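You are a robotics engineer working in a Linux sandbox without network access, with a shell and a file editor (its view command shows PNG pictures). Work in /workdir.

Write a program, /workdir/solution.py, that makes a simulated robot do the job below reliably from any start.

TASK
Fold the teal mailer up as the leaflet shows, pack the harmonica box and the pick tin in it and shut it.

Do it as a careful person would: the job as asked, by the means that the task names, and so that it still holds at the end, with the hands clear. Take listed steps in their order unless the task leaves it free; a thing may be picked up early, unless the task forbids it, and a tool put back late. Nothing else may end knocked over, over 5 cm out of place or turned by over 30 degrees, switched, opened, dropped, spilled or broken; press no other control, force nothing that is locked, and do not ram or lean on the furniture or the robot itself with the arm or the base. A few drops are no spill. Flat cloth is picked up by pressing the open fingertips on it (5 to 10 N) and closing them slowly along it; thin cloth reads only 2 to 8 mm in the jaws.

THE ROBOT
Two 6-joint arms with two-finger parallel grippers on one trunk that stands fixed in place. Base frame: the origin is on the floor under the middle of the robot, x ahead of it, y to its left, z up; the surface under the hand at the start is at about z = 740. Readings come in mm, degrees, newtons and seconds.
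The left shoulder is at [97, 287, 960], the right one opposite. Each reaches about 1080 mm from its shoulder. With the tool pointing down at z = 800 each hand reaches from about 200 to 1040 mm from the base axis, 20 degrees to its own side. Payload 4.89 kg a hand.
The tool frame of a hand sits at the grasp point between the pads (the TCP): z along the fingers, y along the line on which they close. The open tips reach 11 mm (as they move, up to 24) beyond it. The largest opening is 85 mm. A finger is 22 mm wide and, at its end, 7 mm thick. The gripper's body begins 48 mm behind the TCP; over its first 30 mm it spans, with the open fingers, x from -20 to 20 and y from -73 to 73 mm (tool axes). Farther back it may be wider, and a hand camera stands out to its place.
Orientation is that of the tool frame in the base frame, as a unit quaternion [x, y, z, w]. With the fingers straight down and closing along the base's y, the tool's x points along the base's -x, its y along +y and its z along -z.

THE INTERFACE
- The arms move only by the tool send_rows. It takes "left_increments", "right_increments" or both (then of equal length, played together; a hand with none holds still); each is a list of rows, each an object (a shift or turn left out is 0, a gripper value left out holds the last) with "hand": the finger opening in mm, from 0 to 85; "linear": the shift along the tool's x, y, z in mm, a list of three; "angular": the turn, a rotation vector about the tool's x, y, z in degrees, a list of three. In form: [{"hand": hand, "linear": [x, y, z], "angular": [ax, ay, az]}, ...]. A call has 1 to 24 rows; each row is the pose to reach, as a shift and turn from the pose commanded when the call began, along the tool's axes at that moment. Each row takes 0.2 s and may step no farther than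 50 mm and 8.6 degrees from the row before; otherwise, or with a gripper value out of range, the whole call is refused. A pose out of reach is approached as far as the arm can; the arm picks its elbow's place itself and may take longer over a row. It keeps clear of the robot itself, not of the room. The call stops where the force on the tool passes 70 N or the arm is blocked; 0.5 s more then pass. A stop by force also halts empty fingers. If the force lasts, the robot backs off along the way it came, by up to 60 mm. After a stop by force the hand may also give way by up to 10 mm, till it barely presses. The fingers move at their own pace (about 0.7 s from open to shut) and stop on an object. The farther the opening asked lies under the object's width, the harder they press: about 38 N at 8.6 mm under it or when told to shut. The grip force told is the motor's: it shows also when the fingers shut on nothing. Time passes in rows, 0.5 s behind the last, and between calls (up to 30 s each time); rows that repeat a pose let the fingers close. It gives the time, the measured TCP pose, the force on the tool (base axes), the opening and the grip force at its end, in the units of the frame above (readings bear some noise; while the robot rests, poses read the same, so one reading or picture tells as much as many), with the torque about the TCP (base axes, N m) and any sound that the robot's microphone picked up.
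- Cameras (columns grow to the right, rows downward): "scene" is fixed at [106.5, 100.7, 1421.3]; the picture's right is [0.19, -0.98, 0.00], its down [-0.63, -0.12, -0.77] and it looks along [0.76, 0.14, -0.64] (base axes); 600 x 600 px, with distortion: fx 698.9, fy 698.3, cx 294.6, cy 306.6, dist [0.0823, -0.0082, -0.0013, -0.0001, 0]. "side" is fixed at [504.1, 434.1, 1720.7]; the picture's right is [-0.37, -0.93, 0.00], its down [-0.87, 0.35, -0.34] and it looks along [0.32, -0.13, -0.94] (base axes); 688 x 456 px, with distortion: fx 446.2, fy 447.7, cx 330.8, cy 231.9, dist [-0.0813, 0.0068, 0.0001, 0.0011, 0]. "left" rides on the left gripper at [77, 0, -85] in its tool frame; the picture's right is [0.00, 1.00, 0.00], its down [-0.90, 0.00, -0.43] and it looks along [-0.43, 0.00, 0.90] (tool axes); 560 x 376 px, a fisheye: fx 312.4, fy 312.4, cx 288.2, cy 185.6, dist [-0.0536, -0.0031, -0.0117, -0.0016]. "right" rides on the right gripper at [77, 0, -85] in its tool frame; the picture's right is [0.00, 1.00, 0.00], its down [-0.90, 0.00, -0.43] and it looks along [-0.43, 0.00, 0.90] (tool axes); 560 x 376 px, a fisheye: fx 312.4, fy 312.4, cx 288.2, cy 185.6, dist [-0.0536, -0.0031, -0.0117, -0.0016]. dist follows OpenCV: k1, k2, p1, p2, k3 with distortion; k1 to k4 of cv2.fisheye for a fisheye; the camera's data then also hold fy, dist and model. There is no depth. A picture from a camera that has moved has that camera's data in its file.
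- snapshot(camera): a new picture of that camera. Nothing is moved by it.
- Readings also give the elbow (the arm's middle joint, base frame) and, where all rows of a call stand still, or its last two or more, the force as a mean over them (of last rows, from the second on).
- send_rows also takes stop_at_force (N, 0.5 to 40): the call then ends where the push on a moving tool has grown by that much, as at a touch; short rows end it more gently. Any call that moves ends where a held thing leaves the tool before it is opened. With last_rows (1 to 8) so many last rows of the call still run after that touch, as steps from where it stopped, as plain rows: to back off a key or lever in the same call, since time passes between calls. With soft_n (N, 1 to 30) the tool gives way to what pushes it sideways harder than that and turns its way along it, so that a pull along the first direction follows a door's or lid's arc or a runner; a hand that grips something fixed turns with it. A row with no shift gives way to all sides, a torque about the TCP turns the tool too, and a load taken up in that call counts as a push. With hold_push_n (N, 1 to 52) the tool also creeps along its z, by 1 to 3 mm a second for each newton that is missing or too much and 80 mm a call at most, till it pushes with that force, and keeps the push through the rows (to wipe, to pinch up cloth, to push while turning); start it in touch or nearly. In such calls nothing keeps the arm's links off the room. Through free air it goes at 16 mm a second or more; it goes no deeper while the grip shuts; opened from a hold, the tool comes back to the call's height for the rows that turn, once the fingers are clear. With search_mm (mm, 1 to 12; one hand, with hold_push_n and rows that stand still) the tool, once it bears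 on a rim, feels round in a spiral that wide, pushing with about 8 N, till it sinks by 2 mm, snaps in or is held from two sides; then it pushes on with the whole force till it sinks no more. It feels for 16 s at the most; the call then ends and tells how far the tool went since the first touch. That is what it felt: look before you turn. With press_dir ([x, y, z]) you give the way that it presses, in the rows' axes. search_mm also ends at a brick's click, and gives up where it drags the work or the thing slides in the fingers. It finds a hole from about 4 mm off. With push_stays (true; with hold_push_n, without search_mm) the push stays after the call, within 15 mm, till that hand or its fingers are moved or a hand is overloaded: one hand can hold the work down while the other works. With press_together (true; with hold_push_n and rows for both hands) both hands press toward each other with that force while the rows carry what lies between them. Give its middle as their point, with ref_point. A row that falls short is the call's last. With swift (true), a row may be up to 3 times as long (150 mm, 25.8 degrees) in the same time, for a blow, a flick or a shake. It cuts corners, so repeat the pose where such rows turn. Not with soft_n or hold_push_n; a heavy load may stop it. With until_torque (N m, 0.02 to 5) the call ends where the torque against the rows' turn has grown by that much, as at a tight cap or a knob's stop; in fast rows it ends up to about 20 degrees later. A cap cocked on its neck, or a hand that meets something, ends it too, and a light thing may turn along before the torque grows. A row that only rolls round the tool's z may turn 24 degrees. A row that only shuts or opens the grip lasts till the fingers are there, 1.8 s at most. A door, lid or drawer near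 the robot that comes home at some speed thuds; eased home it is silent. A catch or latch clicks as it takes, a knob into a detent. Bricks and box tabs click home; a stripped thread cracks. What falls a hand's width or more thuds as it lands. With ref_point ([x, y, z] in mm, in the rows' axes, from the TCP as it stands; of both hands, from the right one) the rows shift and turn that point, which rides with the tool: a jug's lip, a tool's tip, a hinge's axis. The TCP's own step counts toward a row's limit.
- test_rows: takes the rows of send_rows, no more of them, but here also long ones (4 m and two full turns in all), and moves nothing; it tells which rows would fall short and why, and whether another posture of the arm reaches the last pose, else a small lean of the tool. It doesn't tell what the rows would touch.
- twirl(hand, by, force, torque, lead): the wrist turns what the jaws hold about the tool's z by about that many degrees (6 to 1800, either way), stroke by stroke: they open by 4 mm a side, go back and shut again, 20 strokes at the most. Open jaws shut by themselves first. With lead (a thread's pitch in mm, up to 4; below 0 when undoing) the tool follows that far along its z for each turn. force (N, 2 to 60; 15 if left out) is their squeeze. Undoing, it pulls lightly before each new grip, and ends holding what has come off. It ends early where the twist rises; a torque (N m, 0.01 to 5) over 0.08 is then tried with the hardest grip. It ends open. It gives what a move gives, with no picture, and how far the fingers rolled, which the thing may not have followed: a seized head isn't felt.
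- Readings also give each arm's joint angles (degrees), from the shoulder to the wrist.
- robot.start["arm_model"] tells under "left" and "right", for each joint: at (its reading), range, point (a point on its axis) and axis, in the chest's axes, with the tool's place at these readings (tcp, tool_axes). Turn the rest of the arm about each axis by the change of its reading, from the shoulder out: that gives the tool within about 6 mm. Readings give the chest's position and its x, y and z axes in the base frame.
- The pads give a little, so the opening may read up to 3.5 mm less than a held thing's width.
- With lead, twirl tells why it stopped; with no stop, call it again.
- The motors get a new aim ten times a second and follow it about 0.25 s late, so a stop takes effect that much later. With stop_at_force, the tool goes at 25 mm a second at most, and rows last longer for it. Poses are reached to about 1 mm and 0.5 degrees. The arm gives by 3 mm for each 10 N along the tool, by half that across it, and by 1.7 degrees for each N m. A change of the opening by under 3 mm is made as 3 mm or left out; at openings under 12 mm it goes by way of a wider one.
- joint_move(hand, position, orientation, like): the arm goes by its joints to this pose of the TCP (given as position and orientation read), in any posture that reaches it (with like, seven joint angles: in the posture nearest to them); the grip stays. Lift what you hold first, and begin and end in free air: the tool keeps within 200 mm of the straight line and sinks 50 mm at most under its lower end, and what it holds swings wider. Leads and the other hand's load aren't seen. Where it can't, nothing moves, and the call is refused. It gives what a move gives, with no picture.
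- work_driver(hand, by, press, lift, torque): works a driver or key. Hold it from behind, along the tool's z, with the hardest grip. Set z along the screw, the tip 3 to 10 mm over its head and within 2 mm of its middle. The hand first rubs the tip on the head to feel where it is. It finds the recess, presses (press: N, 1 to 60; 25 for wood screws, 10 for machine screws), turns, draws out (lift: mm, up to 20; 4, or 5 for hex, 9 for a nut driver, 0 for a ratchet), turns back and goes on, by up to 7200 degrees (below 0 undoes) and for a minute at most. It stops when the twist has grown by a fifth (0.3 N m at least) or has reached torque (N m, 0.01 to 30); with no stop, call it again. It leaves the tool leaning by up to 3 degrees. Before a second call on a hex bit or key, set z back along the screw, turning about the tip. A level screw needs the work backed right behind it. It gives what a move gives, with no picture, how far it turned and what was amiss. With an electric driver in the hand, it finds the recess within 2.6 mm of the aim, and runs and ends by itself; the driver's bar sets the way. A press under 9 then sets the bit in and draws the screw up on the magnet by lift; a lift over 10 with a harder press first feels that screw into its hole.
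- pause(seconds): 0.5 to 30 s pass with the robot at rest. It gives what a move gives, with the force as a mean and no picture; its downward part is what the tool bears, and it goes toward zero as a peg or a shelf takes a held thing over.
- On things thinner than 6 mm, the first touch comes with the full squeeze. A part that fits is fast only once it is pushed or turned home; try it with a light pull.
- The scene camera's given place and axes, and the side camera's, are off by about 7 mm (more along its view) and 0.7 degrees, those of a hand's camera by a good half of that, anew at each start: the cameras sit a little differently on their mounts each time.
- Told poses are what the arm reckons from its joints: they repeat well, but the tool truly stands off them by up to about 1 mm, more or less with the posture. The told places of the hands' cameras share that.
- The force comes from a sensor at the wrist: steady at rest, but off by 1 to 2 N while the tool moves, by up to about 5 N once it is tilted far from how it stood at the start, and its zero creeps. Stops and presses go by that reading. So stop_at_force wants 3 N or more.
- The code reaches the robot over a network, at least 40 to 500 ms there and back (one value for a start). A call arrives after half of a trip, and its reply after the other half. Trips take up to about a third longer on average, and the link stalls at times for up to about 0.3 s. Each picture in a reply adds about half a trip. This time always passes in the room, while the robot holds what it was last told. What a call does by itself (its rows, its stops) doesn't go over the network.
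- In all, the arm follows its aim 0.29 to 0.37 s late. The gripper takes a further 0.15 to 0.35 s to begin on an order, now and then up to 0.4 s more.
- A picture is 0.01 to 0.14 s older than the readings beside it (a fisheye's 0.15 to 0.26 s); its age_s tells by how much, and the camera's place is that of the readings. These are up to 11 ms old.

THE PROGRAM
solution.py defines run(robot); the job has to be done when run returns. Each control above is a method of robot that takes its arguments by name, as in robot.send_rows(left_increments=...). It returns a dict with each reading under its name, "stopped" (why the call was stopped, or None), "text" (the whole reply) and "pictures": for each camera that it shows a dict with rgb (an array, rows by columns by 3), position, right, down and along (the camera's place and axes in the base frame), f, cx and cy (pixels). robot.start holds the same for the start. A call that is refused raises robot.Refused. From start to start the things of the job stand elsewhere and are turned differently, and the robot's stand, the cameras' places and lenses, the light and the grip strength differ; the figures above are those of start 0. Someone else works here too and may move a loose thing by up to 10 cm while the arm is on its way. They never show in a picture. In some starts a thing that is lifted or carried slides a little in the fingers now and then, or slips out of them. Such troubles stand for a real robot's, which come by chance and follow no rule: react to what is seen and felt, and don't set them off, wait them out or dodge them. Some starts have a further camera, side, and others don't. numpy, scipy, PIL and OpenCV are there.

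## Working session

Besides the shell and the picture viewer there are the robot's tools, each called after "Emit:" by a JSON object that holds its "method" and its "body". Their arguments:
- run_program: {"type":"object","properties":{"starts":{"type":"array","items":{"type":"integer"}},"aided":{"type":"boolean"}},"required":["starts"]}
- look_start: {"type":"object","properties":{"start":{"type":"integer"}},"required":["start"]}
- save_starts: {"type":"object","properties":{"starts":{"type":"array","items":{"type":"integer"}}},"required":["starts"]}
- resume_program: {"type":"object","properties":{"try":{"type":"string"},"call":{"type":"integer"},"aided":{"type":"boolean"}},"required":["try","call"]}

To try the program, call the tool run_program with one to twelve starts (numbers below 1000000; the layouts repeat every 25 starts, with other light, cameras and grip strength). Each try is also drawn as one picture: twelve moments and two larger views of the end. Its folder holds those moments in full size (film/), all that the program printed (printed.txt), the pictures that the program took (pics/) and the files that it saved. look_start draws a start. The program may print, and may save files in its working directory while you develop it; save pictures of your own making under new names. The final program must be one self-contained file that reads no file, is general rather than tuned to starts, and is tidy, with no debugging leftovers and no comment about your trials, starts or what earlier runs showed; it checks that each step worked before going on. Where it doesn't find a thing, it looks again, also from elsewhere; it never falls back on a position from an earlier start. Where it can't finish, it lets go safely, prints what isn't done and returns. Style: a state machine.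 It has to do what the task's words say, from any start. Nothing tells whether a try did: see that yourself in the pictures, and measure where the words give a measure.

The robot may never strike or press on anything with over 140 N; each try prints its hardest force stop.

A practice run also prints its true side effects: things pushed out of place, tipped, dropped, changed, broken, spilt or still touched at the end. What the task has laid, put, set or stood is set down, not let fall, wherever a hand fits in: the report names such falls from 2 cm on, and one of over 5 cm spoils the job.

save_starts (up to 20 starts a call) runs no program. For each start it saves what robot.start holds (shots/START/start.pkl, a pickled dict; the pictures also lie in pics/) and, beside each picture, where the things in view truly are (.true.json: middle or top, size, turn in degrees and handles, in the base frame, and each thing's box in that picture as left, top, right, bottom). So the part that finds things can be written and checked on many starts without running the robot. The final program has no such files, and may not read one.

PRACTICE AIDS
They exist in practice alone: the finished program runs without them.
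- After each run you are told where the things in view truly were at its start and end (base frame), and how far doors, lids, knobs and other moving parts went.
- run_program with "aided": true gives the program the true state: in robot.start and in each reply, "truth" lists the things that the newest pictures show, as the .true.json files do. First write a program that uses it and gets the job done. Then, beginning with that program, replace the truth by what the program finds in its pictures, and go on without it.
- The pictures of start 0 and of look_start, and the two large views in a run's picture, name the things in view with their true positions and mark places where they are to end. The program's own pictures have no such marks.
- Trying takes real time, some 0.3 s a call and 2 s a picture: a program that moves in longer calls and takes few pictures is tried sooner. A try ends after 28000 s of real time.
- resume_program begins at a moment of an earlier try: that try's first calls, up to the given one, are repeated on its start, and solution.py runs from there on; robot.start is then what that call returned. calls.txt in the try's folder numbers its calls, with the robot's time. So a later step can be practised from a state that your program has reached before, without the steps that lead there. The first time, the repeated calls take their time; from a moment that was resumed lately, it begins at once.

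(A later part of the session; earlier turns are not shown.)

```bash
cd /workdir; cat src/c_vision.py src/b_things.py
```

```text
# ---------------------------------------------------------------- vision

CAMERAS = ("scene", "left", "right")
MOUNT_SPREAD = {"scene": (10, 1.0), "left": (5, 0.5), "right": (5, 0.5)}
PLACE_SPREAD = {"x": 10.0, "y": 10.0, "yaw": 5.0}
ITEM_HUES = {"yellow": (6, 36), "red": (-55, -14)}
FULL = 251.0


def shades(red, green, blue):
    """Hue, saturation and value."""
    return cv2.split(cv2.cvtColor(np.float32(np.dstack([red, green, blue])) / 256, cv2.COLOR_RGB2HSV))


def sample(image, pixels):
    """Bilinear samples of an image at a table of pixel places; 0 outside it."""
    pixels = pixels.astype(np.float32)
    return cv2.remap(image, pixels[..., 0], pixels[..., 1], cv2.INTER_LINEAR)


class View:
    """A picture with its lens, and its colours sorted against the colour of the wood."""

    def __init__(self, camera, picture, mounts):
        self.camera, self.lens, self.mounts = camera, picture, mounts
        self.told = frame(np.column_stack([picture[k] for k in ("right", "down", "along")]),
                          picture["position"])
        self.rgb = cv2.GaussianBlur(np.asarray(picture["rgb"], np.float32), (0, 0), 0.7) + 1
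        red, green, blue = cv2.split(self.rgb)
        hue, saturation, value = shades(red, green, blue)
        warm = (hue > 15) & (hue < 55) & (saturation > 0.15) & (value > 0.1)
        warm = warm if warm.any() else value > 0
        true = warm & (red < FULL) if (warm & (red < FULL)).any() else warm
        ratio = max(np.median((green - blue)[true]), 1.0) / max(np.median((red - green)[true]), 1.0)
        # Overexposed wood runs out of red, which would make it look yellow. The items glare.
        around = cv2.medianBlur(np.uint8(np.where(warm, green, np.median(green[warm])) - 1), 151)
        bright = green > np.minimum(1.15 * around, 0.25 * around + 192)
        burnt = (red >= FULL) & ~bright & (green - blue < 1.45 * np.median((green - blue)[warm]))
        red = np.where(burnt, np.maximum(red, green + (green - blue) / ratio), red)
        hue, saturation, value = shades(red, green, blue)
        tint = wrap(hue - np.median(hue[warm]))
        lit = (saturation > 0.14) & (value > 0.25 * np.median(value[warm]))
        self.masks = {colour: np.where(lit, (tint > low) & (tint < high), bright)
                      for colour, (low, high) in ITEM_HUES.items()}
        self.masks["teal"] = (hue > 135) & (hue < 190) & (saturation > 0.25) & (value > 0.05)
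        self.wood = (lit & (tint > -14) & (tint < 6) & (saturation > 0.5 * np.median(saturation[warm]))
                     & (value > 0.35 * np.median(value[warm])))
        # These measures are 0 on wood, lit or shaded, and rise with the colour's share of a pixel.
        yellow = green - blue - ratio * (red - green)
        self.measures = {"teal": green - np.median((green / red)[warm]) * red,
                         "yellow": yellow, "red": -yellow}

    def pose(self, mounts=None):
        error = [(mounts or self.mounts)[self.camera, k] for k in range(6)]
        return self.told @ frame(rotation(error[3:]), error[:3])

    def project(self, points, mounts=None):
        x, y, z = np.moveaxis(apply(inverse(self.pose(mounts)), points), -1, 0)
        lens, k = self.lens, self.lens.get("dist", np.zeros(5))
        if lens.get("model") == "fisheye":
            radius = np.hypot(x, y) + 1e-9
            off_axis = np.arctan2(radius, z)
            seen, t = off_axis < 1.05, np.minimum(off_axis, 1.2)
            scale = t * (1 + t**2 * (k[0] + t**2 * (k[1] + t**2 * (k[2] + t**2 * k[3])))) / radius
            u, v = x * scale, y * scale
        else:
            a, b = np.clip(x / np.maximum(z, 1), -1, 1), np.clip(y / np.maximum(z, 1), -1, 1)
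            r2 = a * a + b * b
            seen, scale = r2 < 1, 1 + r2 * (k[0] + r2 * (k[1] + r2 * k[4]))
            u = a * scale + 2 * k[2] * a * b + k[3] * (r2 + 2 * a * a)
            v = b * scale + 2 * k[3] * a * b + k[2] * (r2 + 2 * b * b)
        push = np.where(seen, 1.0, 1.5)
        return np.stack([lens["f"] * u * push + lens["cx"],
                         lens.get("fy", lens["f"]) * v * push + lens["cy"]], -1)

    def hide(self, points):
        """Take no notice of what shows within the outline of these points."""
        outline = cv2.convexHull(np.int32(self.project(points)))
        clear = cv2.fillConvexPoly(np.zeros(self.wood.shape, np.uint8), outline, 1) == 0
        for mask in (self.wood, *self.masks.values()):
            mask &= clear

    def ground(self, colour):
        """What shows where a thing of this colour is not, as opposed to what may hide it."""
        return self.wood if colour == "teal" else self.wood | self.masks["teal"]

    def evidence(self, colour):
        return self.masks[colour].astype(np.float32) - self.ground(colour)

    def silhouette(self, thing, state):
        mask, frames = np.zeros(self.wood.shape, np.uint8), thing.frames(state)
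        for name, corners, outline in thing.parts(frames, self.pose()[:3, 3]):
            pixels = self.project(apply(frames[name], np.vstack([corners, outline[0]])))
            cv2.fillConvexPoly(mask, cv2.convexHull(np.int32(pixels * 8)), 1, shift=3)
        return mask

    def tally(self, thing, state):
        """Pixels that bear the state out, and pixels that speak against it."""
        inside = self.silhouette(thing, state)
        own = self.masks[thing.colour]
        near = cv2.dilate(inside, np.ones((25, 25), np.uint8)) > cv2.dilate(inside, None)
        core = cv2.erode(inside, None) > 0
        return vec((own & core).sum(), (self.ground(thing.colour) & core).sum() + (own & near).sum())

    def edges(self, thing, state, reach):
        """Points on the thing's silhouette, with the colour edge found across each of them."""
        frames, covered = thing.frames(state), self.silhouette(thing, state).astype(np.float32)
        own, ground = np.float32(self.masks[thing.colour]), np.float32(self.ground(thing.colour))
        offsets = np.arange(-reach - 4, reach + 4.1, 0.5)
        for name, _, outline in thing.parts(frames, self.pose()[:3, 3]):
            pixels, ahead = self.project(apply(frames[name], outline))
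            normals = (ahead - pixels)[:, ::-1] * (1, -1)
            normals /= np.linalg.norm(normals, axis=1, keepdims=True) + 1e-9
            normals *= np.sign(((pixels - pixels.mean(0)) * normals).sum(1))[:, None]
            lines = pixels[:, None] + offsets[:, None] * normals[:, None]
            free = sample(covered, lines[:, len(offsets) // 2 + 3:][:, :7]).max(1) < 0.5
            level = sample(self.measures[thing.colour], lines)
            fall = level[:, 6:-10] - level[:, 10:-6]
            fall *= (sample(own, lines)[:, 2:-14] > 0.5) & (sample(ground, lines)[:, 16:] > 0.5)
            best = fall.argmax(1)
            good = free & (fall.max(1) > 0.2 * np.abs(level).max(1)) & (fall.max(1) > 2)
            weight = np.where(np.abs(np.arange(fall.shape[1]) - best[:, None]) <= 3,
                              np.maximum(fall - 0.5 * fall.max(1, keepdims=True), 0), 0)[good]
            if good.any():
                found = weight @ offsets[8:-8] / weight.sum(1)
                yield name, outline[0][good], pixels[good] + found[:, None] * normals[good], normals[good]


def agreement(thing, views, state=None):
    """The share of the telling pixels that bear the state out."""
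    pro, contra = sum(view.tally(thing, state or thing.state) for view in views)
    return pro / (pro + contra + 30)


def refine(thing, views, spread, reaches=(9, 5, 3), mounts=()):
    """Fit the state's entries named in spread, and the named cameras' mounts, to the edges.

    Returns the number of edge points that fit and the uncertainty left in each entry.
    """
    spread = dict(spread)
    spread.update({(camera, k): MOUNT_SPREAD[camera][k // 3] for camera in mounts for k in range(6)})
    known = {**views[0].mounts, **thing.state}
    keys, sigma = list(spread), vec(*spread.values())
    prior = vec(*[known[key] for key in keys])
    centre = np.where([key in views[0].mounts for key in keys], -prior / sigma, 0)
    change = np.zeros(len(keys))

    def values(change):
        return {**known, **dict(zip(keys, prior + change * sigma))}

    def misses(change):
        state = values(change)
        frames = thing.frames(state)
        return np.concatenate([((view.project(np.vstack([apply(frames[name], points)
                                                         for name, points, *_ in parts]), state)
                                 - targets) * normals).sum(1) for view, parts, targets, normals in matches])

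    for reach in reaches:
        matches = []
        for view in views:
            parts = list(view.edges(thing, thing.state, reach))
            if parts:
                matches.append((view, parts, *(np.vstack([part[k] for part in parts]) for k in (2, 3))))
        if not matches:
            return 0, spread
        miss = misses(change)
        slope = np.column_stack([(misses(change + 0.01 * row) - miss) / 0.01 for row in np.eye(len(keys))])
        step = np.zeros(len(keys))
        for width in np.geomspace(reach, reach / 4, 5):
            weight = 0.3 / (1 + ((miss + slope @ step) / width) ** 2) ** 2
            normal = slope.T @ (weight[:, None] * slope) + np.eye(len(keys))
            step = -np.linalg.solve(normal, slope.T @ (weight * miss) + change - centre)
        change = change + step
        for key, value in zip(keys, prior + change * sigma):
            (views[0].mounts if key in views[0].mounts else thing.state)[key] = value
    doubt = np.sqrt(np.diag(np.linalg.inv(normal))) * sigma
    return int((np.abs(miss + slope @ step) < 1.5).sum()), dict(zip(keys, doubt))


def scan(thing, views, folds, choices):
    """Set the folds to the choice of angles that the pictures favour; in doubt they stay."""
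    def merit(choice):
        pro, contra = sum(view.tally(thing, {**thing.state, **choice}) for view in views)
        return pro - contra

    choices = [dict(zip(folds, np.array(choice, float, ndmin=1))) for choice in choices]
    merits = [merit(choice) for choice in choices]
    if max(merits) > merit({}) + 40:
        thing.state.update(choices[int(np.argmax(merits))])


def search(thing, views, area, yaws, height, cell):
    """Move the thing to where its silhouette best covers its colour.

    area is a pose on the table with the half sizes of the patch in which its origin may lie.
    """
    centre, *half = area
    margin = int((270 if isinstance(thing, Mailer) else 90) / cell)
    xs, ys = (np.arange(-int(h / cell) - margin, int(h / cell) + margin + 1) * cell for h in half)
    grid = np.stack(np.broadcast_arrays(xs[None], ys[:, None], height), -1)
    maps = [sample(view.evidence(thing.colour), view.project(apply(centre, grid))) for view in views]
    origin, best = apply(inverse(centre), thing.pose()[:3, 3]), (-np.inf,)
    for yaw in yaws:
        frames, score = thing.frames({**thing.state, "yaw": yaw}), 0
        for view, evidence in zip(views, maps):
            eye = apply(inverse(centre), view.pose()[:3, 3])
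            stamp = np.zeros((2 * margin + 1,) * 2, np.float32)
            for name, corners, _ in thing.parts(frames, view.pose()[:3, 3]):
                rays = apply(inverse(centre) @ frames[name], corners) - eye
                cast = eye + rays * (height - eye[2]) / np.minimum(rays[:, 2:], -1) - origin
                cv2.fillConvexPoly(stamp, cv2.convexHull(np.int32(cast[:, :2] / cell + margin + 0.5)), 1)
            if isinstance(thing, Item):  # an item's colour has to end where the item does
                stamp -= 0.4 * (cv2.dilate(stamp, np.ones((5, 5), np.uint8)) - stamp)
            score = score + cv2.matchTemplate(evidence, stamp, cv2.TM_CCORR)
        _, top, _, (column, row) = cv2.minMaxLoc(score)
        best = max(best, (top, yaw, xs[column + margin], ys[row + margin]))
    x, y, _ = apply(centre, (*best[2:], 0))
    thing.state.update(x=x, y=y, yaw=best[1])


def find_table_edge(views):
    """The near edge is the step in brightness that all views put on one line of the table's plane.

    Returns a frame on that edge, with y into the table, and how far it stands out from other lines.
    """
    along, across = np.arange(-1100.0, -300.0, 4), np.arange(0.0, 400.0)
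    grid = np.stack(np.broadcast_arrays(along[None] + 700, across[:, None], 0), -1)
    poses = [planar(0, 0, TABLE_YAW, TABLE_Z) @ planar(-700, 0, turn) for turn in range(-4, 5)]
    scores = np.zeros((len(poses), len(across) - 10))
    for view in views:
        light = np.log(view.rgb[..., 1])
        for pose, score in zip(poses, scores):
            pixels = view.project(apply(pose, grid))
            level, wood = sample(light, pixels), sample(view.wood.astype(np.float32), pixels)
            teal = sample(view.masks["teal"].astype(np.float32), pixels)
            usable = (wood[10:] > 0.9) & (level[:-10] > 0) & (teal[:-10] + teal[5:-5] == 0)
            step = np.clip(level[7:-3] - level[3:-7], -0.25, 0.25) * usable
            strength = np.abs(step.reshape(len(step), -1, 10).sum(2)).sum(1) / (usable.sum(1) + 20)
            score += np.log(strength + 0.02) / len(views)
    turn, row = np.unravel_index(scores.argmax(), scores.shape)
    rivals = scores[turn][np.abs(np.arange(scores.shape[1]) - row) > 25]
    return poses[turn] @ shift(700, across[row + 5], 0), scores.max() - rivals.max()


# ---------------------------------------------------------------- the things
# The mailer's frame sits under the middle of its floor: y runs toward the lid and x to the
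# right. A side is +1 (right) or -1 (left). A fold's angle is 0 where the card is flat.

CARD = 3.0
HALF_LENGTH, HALF_WIDTH = 83.1, 45.5
EAR_X, WING_X, LID_Y, TUCK_Y = 80.0, 71.4, 106.4, 194.0
SIDE_NAME = {1: "right", -1: "left"}


def rectangle(x0, x1, y0, y1):
    return [(x0, y0), (x1, y0), (x1, y1), (x0, y1)]


def mailer_panels():
    """Each panel's parent, a point on its crease, the crease's axis and its flat outline."""
    tuck = [(66.8, TUCK_Y), (66.8, 231), (60.5, 244), (48, 249.3)]
    ear = [(EAR_X, 48), (116, 48), (120.6, 54), (120.6, 88.7), (97, 102.7), (EAR_X, 104.4)]
    wing = [(WING_X, 108.7), (87, 113.7), (97, 118.5), (109, 129), (118, 140),
            (123, 149), (123, 169.2), (WING_X, 187.7)]
    panels = {
        "floor": (None, None, None, rectangle(-HALF_LENGTH, HALF_LENGTH, -HALF_WIDTH, HALF_WIDTH)),
        "front": ("floor", (0, -HALF_WIDTH), -X, rectangle(-EAR_X, EAR_X, -105.5, -HALF_WIDTH)),
        "back": ("floor", (0, HALF_WIDTH), X, rectangle(-EAR_X, EAR_X, HALF_WIDTH, LID_Y)),
        "lid": ("back", (0, LID_Y), X, rectangle(-WING_X, WING_X, LID_Y, TUCK_Y)),
        "tuck": ("lid", (0, TUCK_Y), X, tuck + [(-x, y) for x, y in tuck[::-1]]),
    }
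    for side, name in SIDE_NAME.items():
        for part, parent, outline in (
                ("front ear", "front", [(x, -y) for x, y in ear]),
                ("back ear", "back", ear),
                ("wing", "lid", wing),
                ("outer", "floor", rectangle(HALF_LENGTH, 144.3, -46.5, 46.5)),
                ("top", name + " outer", rectangle(144.3, 151.1, -42.5, 42.5)),
                ("inner", name + " top", [(151.1, -42.5), (209.7, -39.5), (209.7, 39.5), (151.1, 42.5)])):
            outline = [(side * x, y) for x, y in outline]
            panels[f"{name} {part}"] = (parent, (outline[0][0], 0), -side * Y, outline)
    return panels


PANELS = mailer_panels()
# A side flap has three creases. Once rolled over, it is either locked or springs back curled.
FLAP = {side: (name + " outer", name + " top", name + " inner") for side, name in SIDE_NAME.items()}
LOCKED = (90.0, 84.0, 96.0)
ROLLED_SHAPES = [LOCKED] + [(outer, 54, inner) for outer in (50, 70) for inner in (15, 38, 62)]
# The lid and its tuck flap: sprung open, or with the flap part or all of the way in.
LID_SHAPES = [(lid, 60) for lid in range(-20, 60, 10)] + [(lid, 88) for lid in range(56, 92, 5)]


def crease(panel, angle):
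    """The motion of a panel against its parent when it is folded by the angle."""
    _, point, axis, _ = PANELS[panel]
    return about(vec(*point, CARD / 2), axis, angle)


def ring(outline, z, spacing):
    """Points along a closed outline, and the same points moved a little along it."""
    points, ahead = [], []
    for a, b in zip(outline, outline[1:] + outline[:1]):
        a, b = vec(*a, z), vec(*b, z)
        count = max(1, round(np.linalg.norm(b - a) / spacing))
        points += [a + (b - a) * (k + 0.5) / count for k in range(count)]
        ahead += [point + unit(b - a) for point in points[-count:]]
    return np.array([points, ahead])


class Thing:
    """A coloured thing on the table, with what is believed of its place in `state`."""

    def __init__(self, name, colour):
        self.name, self.colour = name, colour
        self.state = {"x": 0.0, "y": 0.0, "yaw": 0.0}

    def pose(self, state=None):
        state = state or self.state
        return planar(state["x"], state["y"], state["yaw"], TABLE_Z + state.get("z", 0.0))

    def put(self, pose):
        self.state.update(x=pose[0, 3], y=pose[1, 3], yaw=yaw_of(pose))


class Mailer(Thing):
    """The card as a tree of panels; the state also holds the angle of each fold.

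    The floor's angle tells how far the mailer has tipped over onto its back wall.
    """

    period = 360

    def __init__(self):
        super().__init__("mailer", "teal")
        self.state.update(dict.fromkeys(PANELS, 0.0))
        self.faces = {(panel, z): (np.array([(x, y, z) for x, y in data[3]]), ring(data[3], z, 5))
                      for panel, data in PANELS.items() for z in (0.0, CARD)}

    def frames(self, state):
        frames = {"floor": self.pose(state) @ crease("back", -state["floor"])}
        for panel, (parent, *_) in PANELS.items():
            if parent:
                frames[panel] = frames[parent] @ crease(panel, state[panel])
        return frames

    def parts(self, frames, eye):
        """The faces turned to the eye: each one's frame name, corners and outline points."""
        for panel, pose in frames.items():
            upper = (eye - pose[:3, 3]) @ pose[:3, 2] > CARD / 2
            yield (panel, *self.faces[panel, CARD if upper else 0.0])


class Item(Thing):
    """A small block. Of one with dull sides, only the top counts as coloured."""

    period = 180

    def __init__(self, name, colour, size, corner, bright_sides):
        super().__init__(name, colour)
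        self.length, self.width, self.height = size
        x, y = self.length / 2, self.width / 2
        half = [(x, corner - y), (x, y - corner), (x - corner, y), (corner - x, y)]
        outline = half + [(-a, -b) for a, b in half]
        levels = (0.0, self.height) if bright_sides else (self.height,)
        self.corners = np.array([(a, b, z) for a, b in outline for z in levels])
        self.outline = np.concatenate([ring(outline, z, 3) for z in levels], axis=1)

    def frames(self, state):
        return {"body": self.pose(state)}

    def parts(self, frames, eye):
        yield "body", self.corners, self.outline
```

```bash
cd /workdir; cat src/d_arms.py src/e_poses.py
```

```text
# ---------------------------------------------------------------- the arms

HANDS = ("left", "right")
SHOULDER = {"left": vec(60, 420, 0), "right": vec(60, -420, 0)}
CLEAR_HEIGHT = 240.0
FORCE_LIMIT = 45.0
JAWS = [(x, y, z) for x in (-11, 11) for y in (-9, 9) for z in (-55, 26)]
BALL = np.array([unit(way) for way in product((-1, 0, 1), repeat=3) if any(way)])


class Setback(Exception):
    """A step did not go as planned."""


class Flaw(Setback):
    """A fold has not come out as it should, but the mailer is still held as believed."""


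def tip_reach(width):
    """How far the fingertips stand beyond the TCP at this opening."""
    return math.sqrt(57.5**2 - (width / 2 - 5.7) ** 2) - 32.8


def tool_axes(z, x):
    z = unit(z)
    x = unit(x - z * (z @ x))
    return np.column_stack([x, np.cross(z, x), z])


def pointing_down(heading, lean=0.0):
    """Tool axes with the camera facing the heading and the fingers leaning that way."""
    return rotation(Z * heading) @ rotation(-Y * lean) @ tool_axes(-Z, -X)


def tips_at(point, axes, width=0.0, offset=(0, 0)):
    return frame(axes, point - axes @ vec(*offset, tip_reach(width)))


def touching(point, axes, push, width=0.0):
    """The pose in which the fingertips' leading corner, for this push, lies at the point."""
    lead = np.clip(8 * axes.T @ unit(push), -1, 1)
    return tips_at(point, axes, width, (11 * lead[0], (7 + width / 2) * lead[1]))


def backed(pose, length):
    return pose @ shift(0, 0, -length)


def raised(pose, height):
    return shift(0, 0, height) @ pose


def from_shoulder(hand, point):
    return vec(*point[:2], 0) - SHOULDER[hand]


def within_reach(hand, point, radius):
    out = from_shoulder(hand, point)
    return point - unit(out) * max(0.0, np.linalg.norm(out) - radius)


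class Arms:
    """Plays paths of poses (base frame) and watches over forces and what the hands hold."""

    def __init__(self, robot):
        self.robot, self.reading = robot, dict(robot.start)
        self.aim = {hand: self.pose(hand) for hand in HANDS}
        self.holds = {}
        self.clicked = False

    def pose(self, hand):
        return frame(Rotation.from_quat(self.reading[hand + "_orientation"]).as_matrix(),
                     self.reading[hand + "_position"])

    def opening(self, hand):
        return self.reading[hand + "_opening"]

    def force(self, hand):
        return vec(*self.reading[hand + "_force"])

    def links(self, hand):
        """Clouds of points that each enclose a piece of the arm, from its shoulder to its gripper."""
        model, motion, joints = self.reading["arm_model"][hand], shift(*self.reading["chest position"]), []
        turns = np.subtract(self.reading[hand + "_joint angles"], model["at"])
        for point, axis, turn in zip(model["point"], model["axis"], turns):
            joints.append(apply(motion, point))
            motion = motion @ about(point, axis, turn) if any(axis) else motion
        base, shoulder, _, elbow, *wrist = joints
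        chain = [shoulder, elbow + shoulder - base, elbow, *wrist, apply(self.pose(hand), (0, 0, -160))]
        for start, end, radius in zip(chain, chain[1:], (95, 95, 80, 78, 75, 65)):
            for near, far in ((0, 0.5), (0.5, 1)):
                yield np.vstack([start + part * (end - start) + radius * BALL for part in (near, far)])

    def take(self, reply):
        self.reading.update(reply)
        self.clicked |= "click" in str(reply.get("heard", ""))
        return reply

    def rows(self, paths, speed):
        """Cut the paths into rows, so that the hands pass their waypoints together."""
        length = max(len(path) for path in paths.values())
        here, rows = {hand: self.aim[hand] for hand in paths}, []
        for k in range(length):
            there = {hand: path[min(k, len(path) - 1)] for hand, path in paths.items()}
            count = math.ceil(max(max(distance(here[hand], there[hand]) / speed, 1e-3,
                                      np.linalg.norm(turn_of(inverse(here[hand]) @ there[hand])) / 8.2)
                                  for hand in paths))
            rows += [{hand: blend(here[hand], there[hand], part) for hand in paths}
                     for part in steps(0, 1, 1.0001 / count)]
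            here = there
        return rows

    def send(self, rows, grip, **options):
        increments = {}
        for hand in rows[0]:
            moves = [inverse(self.aim[hand]) @ row[hand] for row in rows]
            opening = {"hand": float(grip[hand])} if hand in grip else {}
            increments[hand + "_increments"] = [
                {"linear": move[:3, 3].tolist(), "angular": turn_of(move).tolist(), **opening}
                for move in moves]
        try:
            reply = self.take(self.robot.send_rows(**increments, **options))
        except self.robot.Refused as refusal:
            raise Setback(f"a move was refused ({refusal})") from refusal
        trouble = reply["stopped"] or next((key for key in reply if "out of reach" in key), None)
        self.aim.update({hand: self.pose(hand) for hand in HANDS} if trouble else rows[-1])
        return trouble

    def move(self, paths, grip=None, speed=45.0):
        """speed is in mm a row; grip gives openings that are asked for as the move begins."""
        grip, rows, before = grip or {}, self.rows(paths, speed), dict(self.aim)
        restarts = 0
        while rows:
            batch, rows = rows[:24], rows[24:]
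            trouble = self.send(batch, grip)
            self.check()
            if trouble:
                restarts += 1
                if "left the tool" not in trouble or restarts > 5:
                    raise Setback(f"a move ended early ({trouble})")
                # Fingers that lift off a surface end the call as a lost load does. Both hands
                # then take up their aims again, as the resting one may have had to press.
                gaps = [sum(distance(row[hand], self.aim[hand]) for hand in row) for row in batch]
                rest = [{**before, **row} for row in batch[int(np.argmin(gaps)):] + rows]
                rows = self.rows({hand: [row[hand] for row in rest] for hand in HANDS}, speed)

    def check(self):
        for hand in HANDS:
            if hand in self.holds and self.opening(hand) < self.holds[hand]:
                del self.holds[hand]
                raise Setback(f"the {hand} hand has lost its hold")
            if np.linalg.norm(self.force(hand)) > FORCE_LIMIT:
                raise Setback(f"the {hand} hand has met something")

    def set_fingers(self, hand, width):
        self.holds.pop(hand, None)
        self.move({hand: [self.aim[hand]]}, {hand: width})

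    def grasp(self, hand, width, least, most):
        """Close the fingers; from now on the opening has to stay over least."""
        self.set_fingers(hand, width)
        if not least < self.opening(hand) < most:
            raise Setback(f"the {hand} hand's grip reads {self.opening(hand):.1f} mm")
        self.holds[hand] = least

    def lower(self, hand, depth):
        """Sink slowly till the hand or its load bears on something; tell what depth is left."""
        goal = raised(self.aim[hand], -depth)
        self.send(self.rows({hand: [goal]}, max(2.0, depth / 12)), {}, stop_at_force=5)
        self.check()
        return self.aim[hand][2, 3] - goal[2, 3]

    def travel(self, goals, grip=None, height=CLEAR_HEIGHT, then=None):
        """Go up, across at a clear height and down to the goals, then along further paths."""
        def lifted(pose):
            return raised(pose, max(0.0, TABLE_Z + height + 24 - pose[2, 3]))

        paths = {}
        for hand, goal in goals.items():
            start, end = lifted(self.aim[hand]), lifted(goal)
            middle = blend(start, end, 0.5)
            if np.linalg.norm(turn_of(inverse(start) @ end)) > 130:
                middle[:3, :3] = pointing_down(0)  # the short way round may pass the wrist's limit
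            paths[hand] = [start, middle, end, goal] + (then or {}).get(hand, [])
        self.move(paths, grip)

    def pause(self, seconds):
        self.take(self.robot.pause(seconds=seconds))


# ---------------------------------------------------------------- hand poses, in the mailer's frame

WING_ROLL = ((116, -10), (117, -2), (115, 10), (109, 23), (98, 32), (86, 37), (75, 38), (64, 36),
             (54, 30), (47, 23))
WING_RELEASE = ((20, [(47, 91, 17)] * 2), (44, [(52, 95, 38)] * 4 + [(78, 99, 38), (140, 125, 38)]))
LID_PRESS = ((68, 10), (73, 3), (79, 0), (85, 0), (90, 0))
OVER_FLAP = ((90, 75, 38), (81.5, 75, 30), (75.5, 70, 18), (73.5, 66, 6))
OVER_CURL = ((90, 60, 38), (85, 62.5, 30), (78, 62, 15))
TOP_CREASE = ((73, 58, -3), *[(73, 46, -5)] * 6, (74, 62, 0), (76, 67.5, 0))
CURL_ENTRY = ((150, 76, 50), (115, 70, 50), (85, 70, 48), (63, 70, 42), (58, 65, 30))
INNER_ROLL = ((59, 64, 8), (58, 57, 8), (56, 49, 6), (54, 40, 3), (52, 30, 0), (51.5, 19, 0))
SIDE_SWEEP = ((12, 116, 50), (20, 115, 50), (30, 113, 50), (40, 112, 50), (50, 110, 50), (60, 106, 50),
              (70, 100, 45), (80, 92, 40), (91, 84, 36))
LID_LEAN = -25.0


def leaning_in(side, lean):
    """Tool axes of a hand that reaches in from its side, with its camera to the front."""
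    co, si = cos_sin(lean)
    return tool_axes((-side * si, 0, -co), -Y)


def front_pinch(side):
    """A pinch on the front wall, in the wall's own frame. It leaves room for the other hand."""
    x, lean = (32, 27) if side > 0 else (38, 30)
    co, si = cos_sin(lean)
    return tips_at(vec(side * x, -80, CARD / 2), tool_axes((-side * si, co, 0), X), CARD)


def back_anchor(height):
    """A fingertip that pins the flat back wall down, clear of the floor as that swings up."""
    return touching(vec(45, 76, CARD + height), tool_axes((-0.75, -0.7, -1), -Z), -Z)


def ear_push(side, wall, wall_angle, angle):
    """A fingertip behind the wall's ear when that is folded by the angle."""
    slant = max(0.0, 90 - wall_angle)
    up = np.interp(slant, (0, 50), (27, 38)) + HALF_WIDTH
    out = np.interp(angle, (60, 85, 125, 150), (30, 24, 24, 28))
    ear = crease(wall, wall_angle) @ crease(f"{SIDE_NAME[side]} {wall} ear", angle)
    point = apply(ear, (side * (EAR_X + out), up if wall == "back" else -up, 0))
    swerve = rotation(Z * side * angle * (0.06 if wall == "front" else -0.06))
    return touching(point, swerve @ rotation(-X * slant / 5) @ leaning_in(side, 58 - slant / 4), ear[:3, 2])


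def ear_view(side):
    """From here the camera sees an ear that sticks out against the table, beside the side flap."""
    return tips_at(vec(side * 170, 40, 105), tool_axes((-side * 0.58, -0.32, -0.75), -Y))


def side_scoop(side, x, z):
    return touching(vec(side * x, -15, z), leaning_in(side, 50), -Z)


def side_push(side, angle, out, lean, bend=0.0):
    """A fingertip under the side flap, with its outer wall at the angle and the rest bent on."""
    flap = crease(SIDE_NAME[side] + " outer", angle) @ crease(SIDE_NAME[side] + " top", bend)
    return touching(apply(flap, (side * (HALF_LENGTH + out), -15, 0)), leaning_in(side, lean), flap[:3, 2])


def inner_finger(side, x, z, width, lean=0.0):
    """The hand astride a side wall, with the pad of its inner finger at x and z.

    On the left, which is folded last, it also leans forward to clear the raised lid.
    """
    tilt, lift = (14, 2.5) if side < 0 else (0, 0)
    axes = rotation(X * tilt) @ leaning_in(side, lean)
    return tips_at(vec(side * x, -3, z + lift), axes, width, (0, side * width / 2))


def wall_top_press(side, x, z):
    return touching(vec(side * x, -8, z), tool_axes((-0.2 * side, 0.25, -1), -Y), -Z)


def wall_view(side):
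    return wall_top_press(side, 190, 170)


def lid_push(angle, x=45.0):
    """The right fingertip behind the tuck flap, with the back wall and the lid at the angle."""
    back = crease("back", angle)
    return touching(apply(back, (x, 218, -1)), tool_axes((-0.76, -0.5, -0.42), -Y), back[:3, 2])


def lid_frame(lid):
    return crease("back", 90) @ crease("lid", lid)


def tuck_pinch(lid, tuck):
    return lid_frame(lid) @ crease("tuck", tuck) @ tips_at(vec(-30, 232, CARD / 2), tool_axes(-Y, -X), CARD)


def wing_hand(side, x, z, ahead, width, lean=60.0):
    """The hand astride the lid's side edge, with its front pad so far ahead of the lid."""
    co, si = cos_sin(lean)
    axes = tool_axes((-side * si, 0, -co), vec(side, 0, -1))
    return (about(vec(0, HALF_WIDTH, 62.4), X, LID_LEAN)
            @ tips_at(vec(side * x, HALF_WIDTH - ahead + width / 2, z), axes, width))


def packing_hand(hand, width, x, y, z, tilt):
    """The hand with an item that lies along the mailer, tilted forward to clear the lid."""
    return tips_at(vec(x, y, z), rotation(X * tilt) @ pointing_down(90 if hand == "right" else 0), width)


def box_anchor(z):
    """Both right fingertips on top of the right wall."""
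    return tips_at(vec(87, 0, z), tool_axes((-0.34, 0, -0.94), X), 56)


def lid_span(lid, width, tilt):
    """One finger behind the lid and the other ahead of the tuck flap."""
    co, si = cos_sin(tilt)
    span = vec(0, -co, -si)
    point = apply(lid_frame(lid), (0, LID_Y + 60, 0)) + span * width / 2
    return tips_at(point, tool_axes(np.cross(X, span), -X), width)


def lid_view():
    """The left camera looks along the shut lid from low down, where a gap shows best."""
    return tips_at(vec(-130, -10, 135), tool_axes((0.57, 0, -0.82), -X), 85)


def span_for(lid, tuck):
    """The width and tilt at which the fingers hold the tuck flap at this angle."""
    span = (apply(lid_frame(lid) @ crease("tuck", tuck), (0, TUCK_Y + 33, 0))
            - apply(lid_frame(lid), (0, LID_Y + 60, 0)))
    return float(np.linalg.norm(span)), math.degrees(math.atan2(-span[2], -span[1]))
```

```bash
cd /workdir; cat dev/lg.py; cat tmp/s2.py tmp/s3.py; cat dev/se.py | head -80; ls runs/039_start137 | head -50; grep -n "== state\|: the\|Not done" runs/039_start137/printed.txt | head -80
```

```text
"""lg.py RUN_START [from[:to]] [grep] : compact log; only angles that changed are shown"""
import sys,re,glob
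d=glob.glob('/workdir/runs/%s_start%s'%tuple(sys.argv[1].split('_')))[0]
a,b=(sys.argv[2].split(':')+[''])[:2] if len(sys.argv)>2 else ('','')
a=int(a or 0); b=int(b or 9999); n=0; last={}; pat=sys.argv[3] if len(sys.argv)>3 else ''
for l in open(d+'/log.txt'):
    l=re.sub(r'(-?\d+)\.(?=[ \]])',r'\1',re.sub(r'\[ +','[',re.sub(' +',' ',l.rstrip()))).replace('-0 ','0 ').replace('-0]','0]')
    m=re.match(r'(\d+) t',l)
    if m:
        n=int(m.group(1))
        def f(k):
            name,v=k.group(1),int(k.group(2))
            if abs(last.get(name,0)-v)<=1: return ''
            last[name]=v; return k.group(0)
        l=re.sub(r' ([a-z]+)=(-?\d+)',f,l); l=re.sub(r'\w+:\d+>','',l)
    elif l.startswith('=='): n=int(l.split()[-1])
    l=l.replace('>check_mailer:97','').replace('>find_mailer:90','')
    if a<=n<=b and re.search(pat,l): print(l[:200])
exec(open('/workdir/dev/se.py').read())
ims=[]
for a in sys.argv[1:]:
    tag,c=a.split(':')
    s=[s for s in sees(tag) if int(s['pics'][0][:3])==int(c)][0]
    V=views_of(s); j=Stub({'floor':0,**s['after']})
    for v in V:
        im=over(v,j.mailer,1); p=v.project(apply(j.box,(0,30,40)))
        if v.camera=='scene':
            x,y=np.clip(p,(150,100),(450,500)).astype(int); im=cv2.resize(im[y-100:y+100,x-150:x+150],(560,376))
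        ims.append(im)
mont(ims,3)
exec(open('/workdir/dev/se.py').read())
ims=[]
for a in sys.argv[1:]:
    tag,c=a.split(':')
    s=[s for s in sees(tag,'item') if int(s['pics'][0][:3])>=int(c)][0]
    V=views_of(s); t=s['truth'][s['name']]; col='yellow' if 'tin' in s['name'] else 'red'
    for v in V[-1:]:
        p=v.project(np.array(t['centre'],float)); h,w=v.wood.shape
        r=60 if v.camera=='scene' else 90
        x,y=np.clip(p,(r,r),(w-r,h-r)).astype(int)
        rgb=np.uint8(np.clip(v.rgb,0,255)); m=np.zeros_like(rgb); m[v.wood]=(90,60,30); m[v.masks['teal']]=(0,150,150); m[v.masks[col]]=(255,255,0)
        for im in (rgb,m): ims.append(cv2.resize(np.ascontiguousarray(im[y-r:y+r,x-r:x+r,::-1]),(240,240),interpolation=cv2.INTER_NEAREST))
        hs=cv2.cvtColor(v.rgb/256,cv2.COLOR_RGB2HSV); q=v.project(np.array(t['centre'],float)+(0,0,8)).astype(int)
        print(a,v.camera,'tin hsv',np.median(hs[q[1]-4:q[1]+5,q[0]-4:q[0]+5].reshape(-1,3),0).round(2),'rgb',v.rgb[q[1],q[0]].round(),'wood',np.median(hs[v.wood],0).round(2),np.median(v.rgb[v.wood],0).round())
mont(ims,6)
"""offline replay of see_mailer: se.py RUN_START[,..] [v] [call]"""
import sys,glob,json,time,pickle
sys.path.insert(0,'/workdir/dev')
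exec(''.join(open(f).read() for f in sorted(glob.glob('/workdir/src/*.py'))))
exec(open('/workdir/dev/vt.py').read().split('\n',2)[2])
_TN = {'front': 'front wall', 'back': 'back wall', 'lid': 'lid', 'tuck': 'tuck flap'}
for _s in ('left', 'right'):
    _TN.update({_s + ' front ear': _s + ' front ear', _s + ' back ear': _s + ' back ear', _s + ' wing': _s + ' lid wing',_s + ' outer': _s + ' outer wall', _s + ' top': _s + ' wall top', _s + ' inner': _s + ' inner wall'})
def ab(k): return ''.join(w[0] for w in k.split()) if ' ' in k else k[0:2] if k=='floor' else k[0]
def sees(tag,kind='mailer'):
    d='/workdir/runs/%s_start%s'%tuple(tag.split('_')); f=open(d+'/sees.pkl','rb'); out=[]
    files=sorted(glob.glob(d+'/pics/*.png')); files=[x for x in files if '/000_' not in x]
    calls=[l.split() for l in open(d+'/calls.txt')]; snaps=[int(c[0]) for c in calls if 'snapshot' in ' '.join(c)]
    while True:
        try: pics,name,before,folds,after,mounts,truth,where=pickle.load(f)
        except EOFError: break
        if (name=='mailer')!=(kind=='mailer'): continue
        out.append(dict(dir=d,pics=pics,name=name,before={'floor':0.,**before} if name=='mailer' else before,folds=folds,after=after,mounts=mounts,truth=truth,where=where,files=files,snaps=snaps))
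    return out
def views_of(s):
    fs=[]
    for p in s['pics']:
        own=s['snaps'][-len(s['files']):]; f=s['files'][own.index(int(p[:3]))]; assert f.endswith(p[4:]+'.png')
        fs.append(f)
    return [view(f,s['mounts']) for f in fs]
class Stub(Job):
    def __init__(s,st): s.mailer=Mailer(); s.mailer.state=dict(st); s.holder=None; s.loose={}
def tv(s,k):
    if k=='floor': return s['truth']['teal mailer']['tilt']
    return round(s['truth'].get('teal mailer '+_TN[k],{}).get('now',-999))
def error(j,s):
    m=s['truth']['teal mailer']; F=j.mailer.frames(j.folds)['floor']
    return np.r_[apply(inverse(F),m['centre'])[:2],wrap(m['yaw']-j.folds['yaw'])]
calls.txt
film
film.png
log.txt
pics
printed.txt
readings.pkl
sees.pkl
solution.py
state_000.pkl
state_009.pkl
state_020.pkl
state_031.pkl
state_053.pkl
state_066.pkl
state_077.pkl
state_083.pkl
state_095.pkl
state_106.pkl
state_114.pkl
state_123.pkl
state_129.pkl
state_141.pkl
state_148.pkl
state_154.pkl
state_167.pkl
state_173.pkl
state_184.pkl
state_198.pkl
state_203.pkl
state_217.pkl
state_226.pkl
state_231.pkl
state_247.pkl
state_256.pkl
state_261.pkl
state_277.pkl
state_286.pkl
state_298.pkl
state_303.pkl
state_319.pkl
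1:park tin: the right hand's grip reads 34.4 mm
2:raise back: the back wall does not stay up
3:check packed: the pick tin is not in the mailer
4:pack item: the mailer is not as expected
5:check packed: the pick tin is not in the mailer
6:pack item: the mailer is not as expected
7:check packed: the pick tin is not in the mailer
8:fetch item: the pick tin is not found
9:pack item: the mailer is not as expected
10:check packed: the pick tin is not in the mailer
11:Not done: packing the pick tin, packing the harmonica box, shutting the lid
```

```bash
cd /workdir; python3 dev/lg.py 039_137 215:262; python3 tmp/s3.py 039_137:247 039_134:240 039_142:260 039_248:260 2>&1 | tail
```

```text
215 t325 pack_item:586 box[1 0 1] y-1 t0 L[1 0 0] R[0 0 1] w85.2/61.2 stopped in row 7 (right hand): the force on the tool changed
216 t327 pack_item:588 box[1 0 2] y-1 t0 L[1 0 0] R[0 -1 0] w85.2/66.0
217 t328 pack_item:589 box[1 0 2] y-1 t0 L[0 0 0] R[0 0 0] w85.2/66.0
== check_packed side -1 call 217
218 t331 check_packed:595 box[1 0 2] y-1 t0 L[0 0 0] R[0 0 0] w85.2/85.2
 see check_packed:596>check_mailer:119 True 0.97 err[0.5 -0.1] y-1.0 moved 0.4 0.1s
 see pick tin False ['0.00'] err[240.2 -74.2 9 ] y13.5 t0
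!! SETBACK the pick tin is not in the mailer
223 t332 let_go:210 box[1 0 2] y-1 t0 L[0 0 0] R[0 0 0] w85.2/85.2
224 t333 let_go:210 box[1 0 2] y-1 t0 L[0 0 0] R[0 0 0] w85.2/85.2
225 t334 let_go:217 box[1 0 2] y-1 t0 L[0 0 0] R[0 0 0] w85.2/85.2
226 t335 let_go:217 box[1 0 2] y-1 t0 L[0 0 0] R[0 0 0] w85.2/85.2
== fetch_item side -1 call 226
 see pick tin False ['0.00', '0.00'] err[240.2 -74.2 12 ] y13.5 t0
229 t338 hover:84 box[1 0 2] y-1 t0 L[0 0 0] R[0 0 0] w85.2/85.2
 see pick tin True ['0.83', '0.79'] err[-0.4 4.8 12 ] y3.9 t0
== pack_item side -1 call 231
232 t340 hover:84 box[1 0 2] y-1 t0 L[0 0 0] R[0 0 0] w85.2/85.2
233 t343 approach:225 box[1 0 2] y-1 t0 L[0 0 0] R[0 0 0] w85.2/85.2
 see pick tin True ['0.84'] err[-1.1 3.7 12 ] y2.3 t0
235 t345 pick:243 box[1 0 2] y-1 t0 L[0 0 0] R[0 0 0] w85.2/85.2
236 t348 pick:244 box[1 0 2] y-1 t0 L[0 0 0] R[0 0 0] w85.2/85.2
237 t350 pick:246 box[1 0 1] y-1 t0 L[0 0 0] R[0 0 1] w85.2/61.2
238 t351 pack_item:582 box[1 0 2] y-1 t0 L[0 0 0] R[0 0 -1] w85.2/61.2
 see pack_item:583>check_mailer:119 False 0.83 err[0.5 -0.1] y-1.0 moved 0.0 0.3s
!! SETBACK the mailer is not as expected
242 t352 let_go:210 box[1 0 2] y-1 t0 L[0 0 0] R[0 0 0] w85.2/61.2
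243 t354 let_go:207 box[1 0 2] y-1 t0 L[0 0 0] R[0 0 0] w85.2/61.2
244 t356 let_go:208 box[0 0 1] y-1 t0 L[0 0 0] R[0 0 0] w85.2/61.2 stopped in row 9 (right hand): the force on the tool changed
245 t357 let_go:210 box[0 0 2] y-1 t0 L[0 0 0] R[0 0 0] w85.2/81.2
246 t358 let_go:217 box[0 0 2] y-1 t0 L[0 0 0] R[0 0 0] w85.2/81.2
247 t361 let_go:217 box[0 0 2] y-1 t0 L[0 0 0] R[0 0 0] w85.2/81.2
== check_packed side -1 call 247
248 t362 check_packed:595 box[0 0 2] y-1 t0 L[0 0 0] R[-1 0 0] w85.2/85.2
 see check_packed:596>check_mailer:119 True 0.97 err[-0.5 -0.2] y-1.1 moved 0.1 0.1s
 see pick tin False ['0.69'] err[0.1 2.8 9 ] y1.3 t0
!! SETBACK the pick tin is not in the mailer
253 t364 let_go:210 box[-1 0 2] y-1 t0 L[0 0 0] R[-1 0 0] w85.2/85.2
254 t365 let_go:210 box[-1 0 2] y-1 t0 L[0 0 0] R[0 0 0] w85.2/85.2
255 t366 let_go:217 box[-1 0 2] y-1 t0 L[1 1 0] R[-1 0 0] w85.2/85.2
256 t367 let_go:217 box[-1 0 2] y-1 t0 L[0 0 0] R[-1 0 0] w85.2/85.2
== fetch_item side -1 call 256
 see pick tin False ['0.69', '0.75'] err[0.1 2.8 12 ] y1.3 t0
259 t370 hover:84 box[-1 0 2] y-1 t0 L[0 0 0] R[0 0 0] w85.2/85.2
 see pick tin True ['0.80', '0.81'] err[0.9 4.7 12 ] y3.2 t0
== pack_item side -1 call 261
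262 t372 hover:84 box[-1 0 2] y-1 t0 L[0 0 0] R[0 0 0] w85.2/85.2
039_137:247 right tin hsv [49.3  0.7  0.5] rgb [133. 116.  34.] wood [42.2  0.3  0.7] [189. 173. 136.]
039_134:240 scene tin hsv [43.3  0.8  0.5] rgb [136. 107.  27.] wood [35.4  0.5  0.6] [153. 119.  76.]
039_142:260 right tin hsv [45.2  0.8  0.6] rgb [160. 131.  35.] wood [37.6  0.4  0.8] [201. 168. 112.]
039_248:260 scene tin hsv [42.7  0.8  0.5] rgb [132. 101.  23.] wood [35.3  0.5  0.7] [174. 134.  78.]
```

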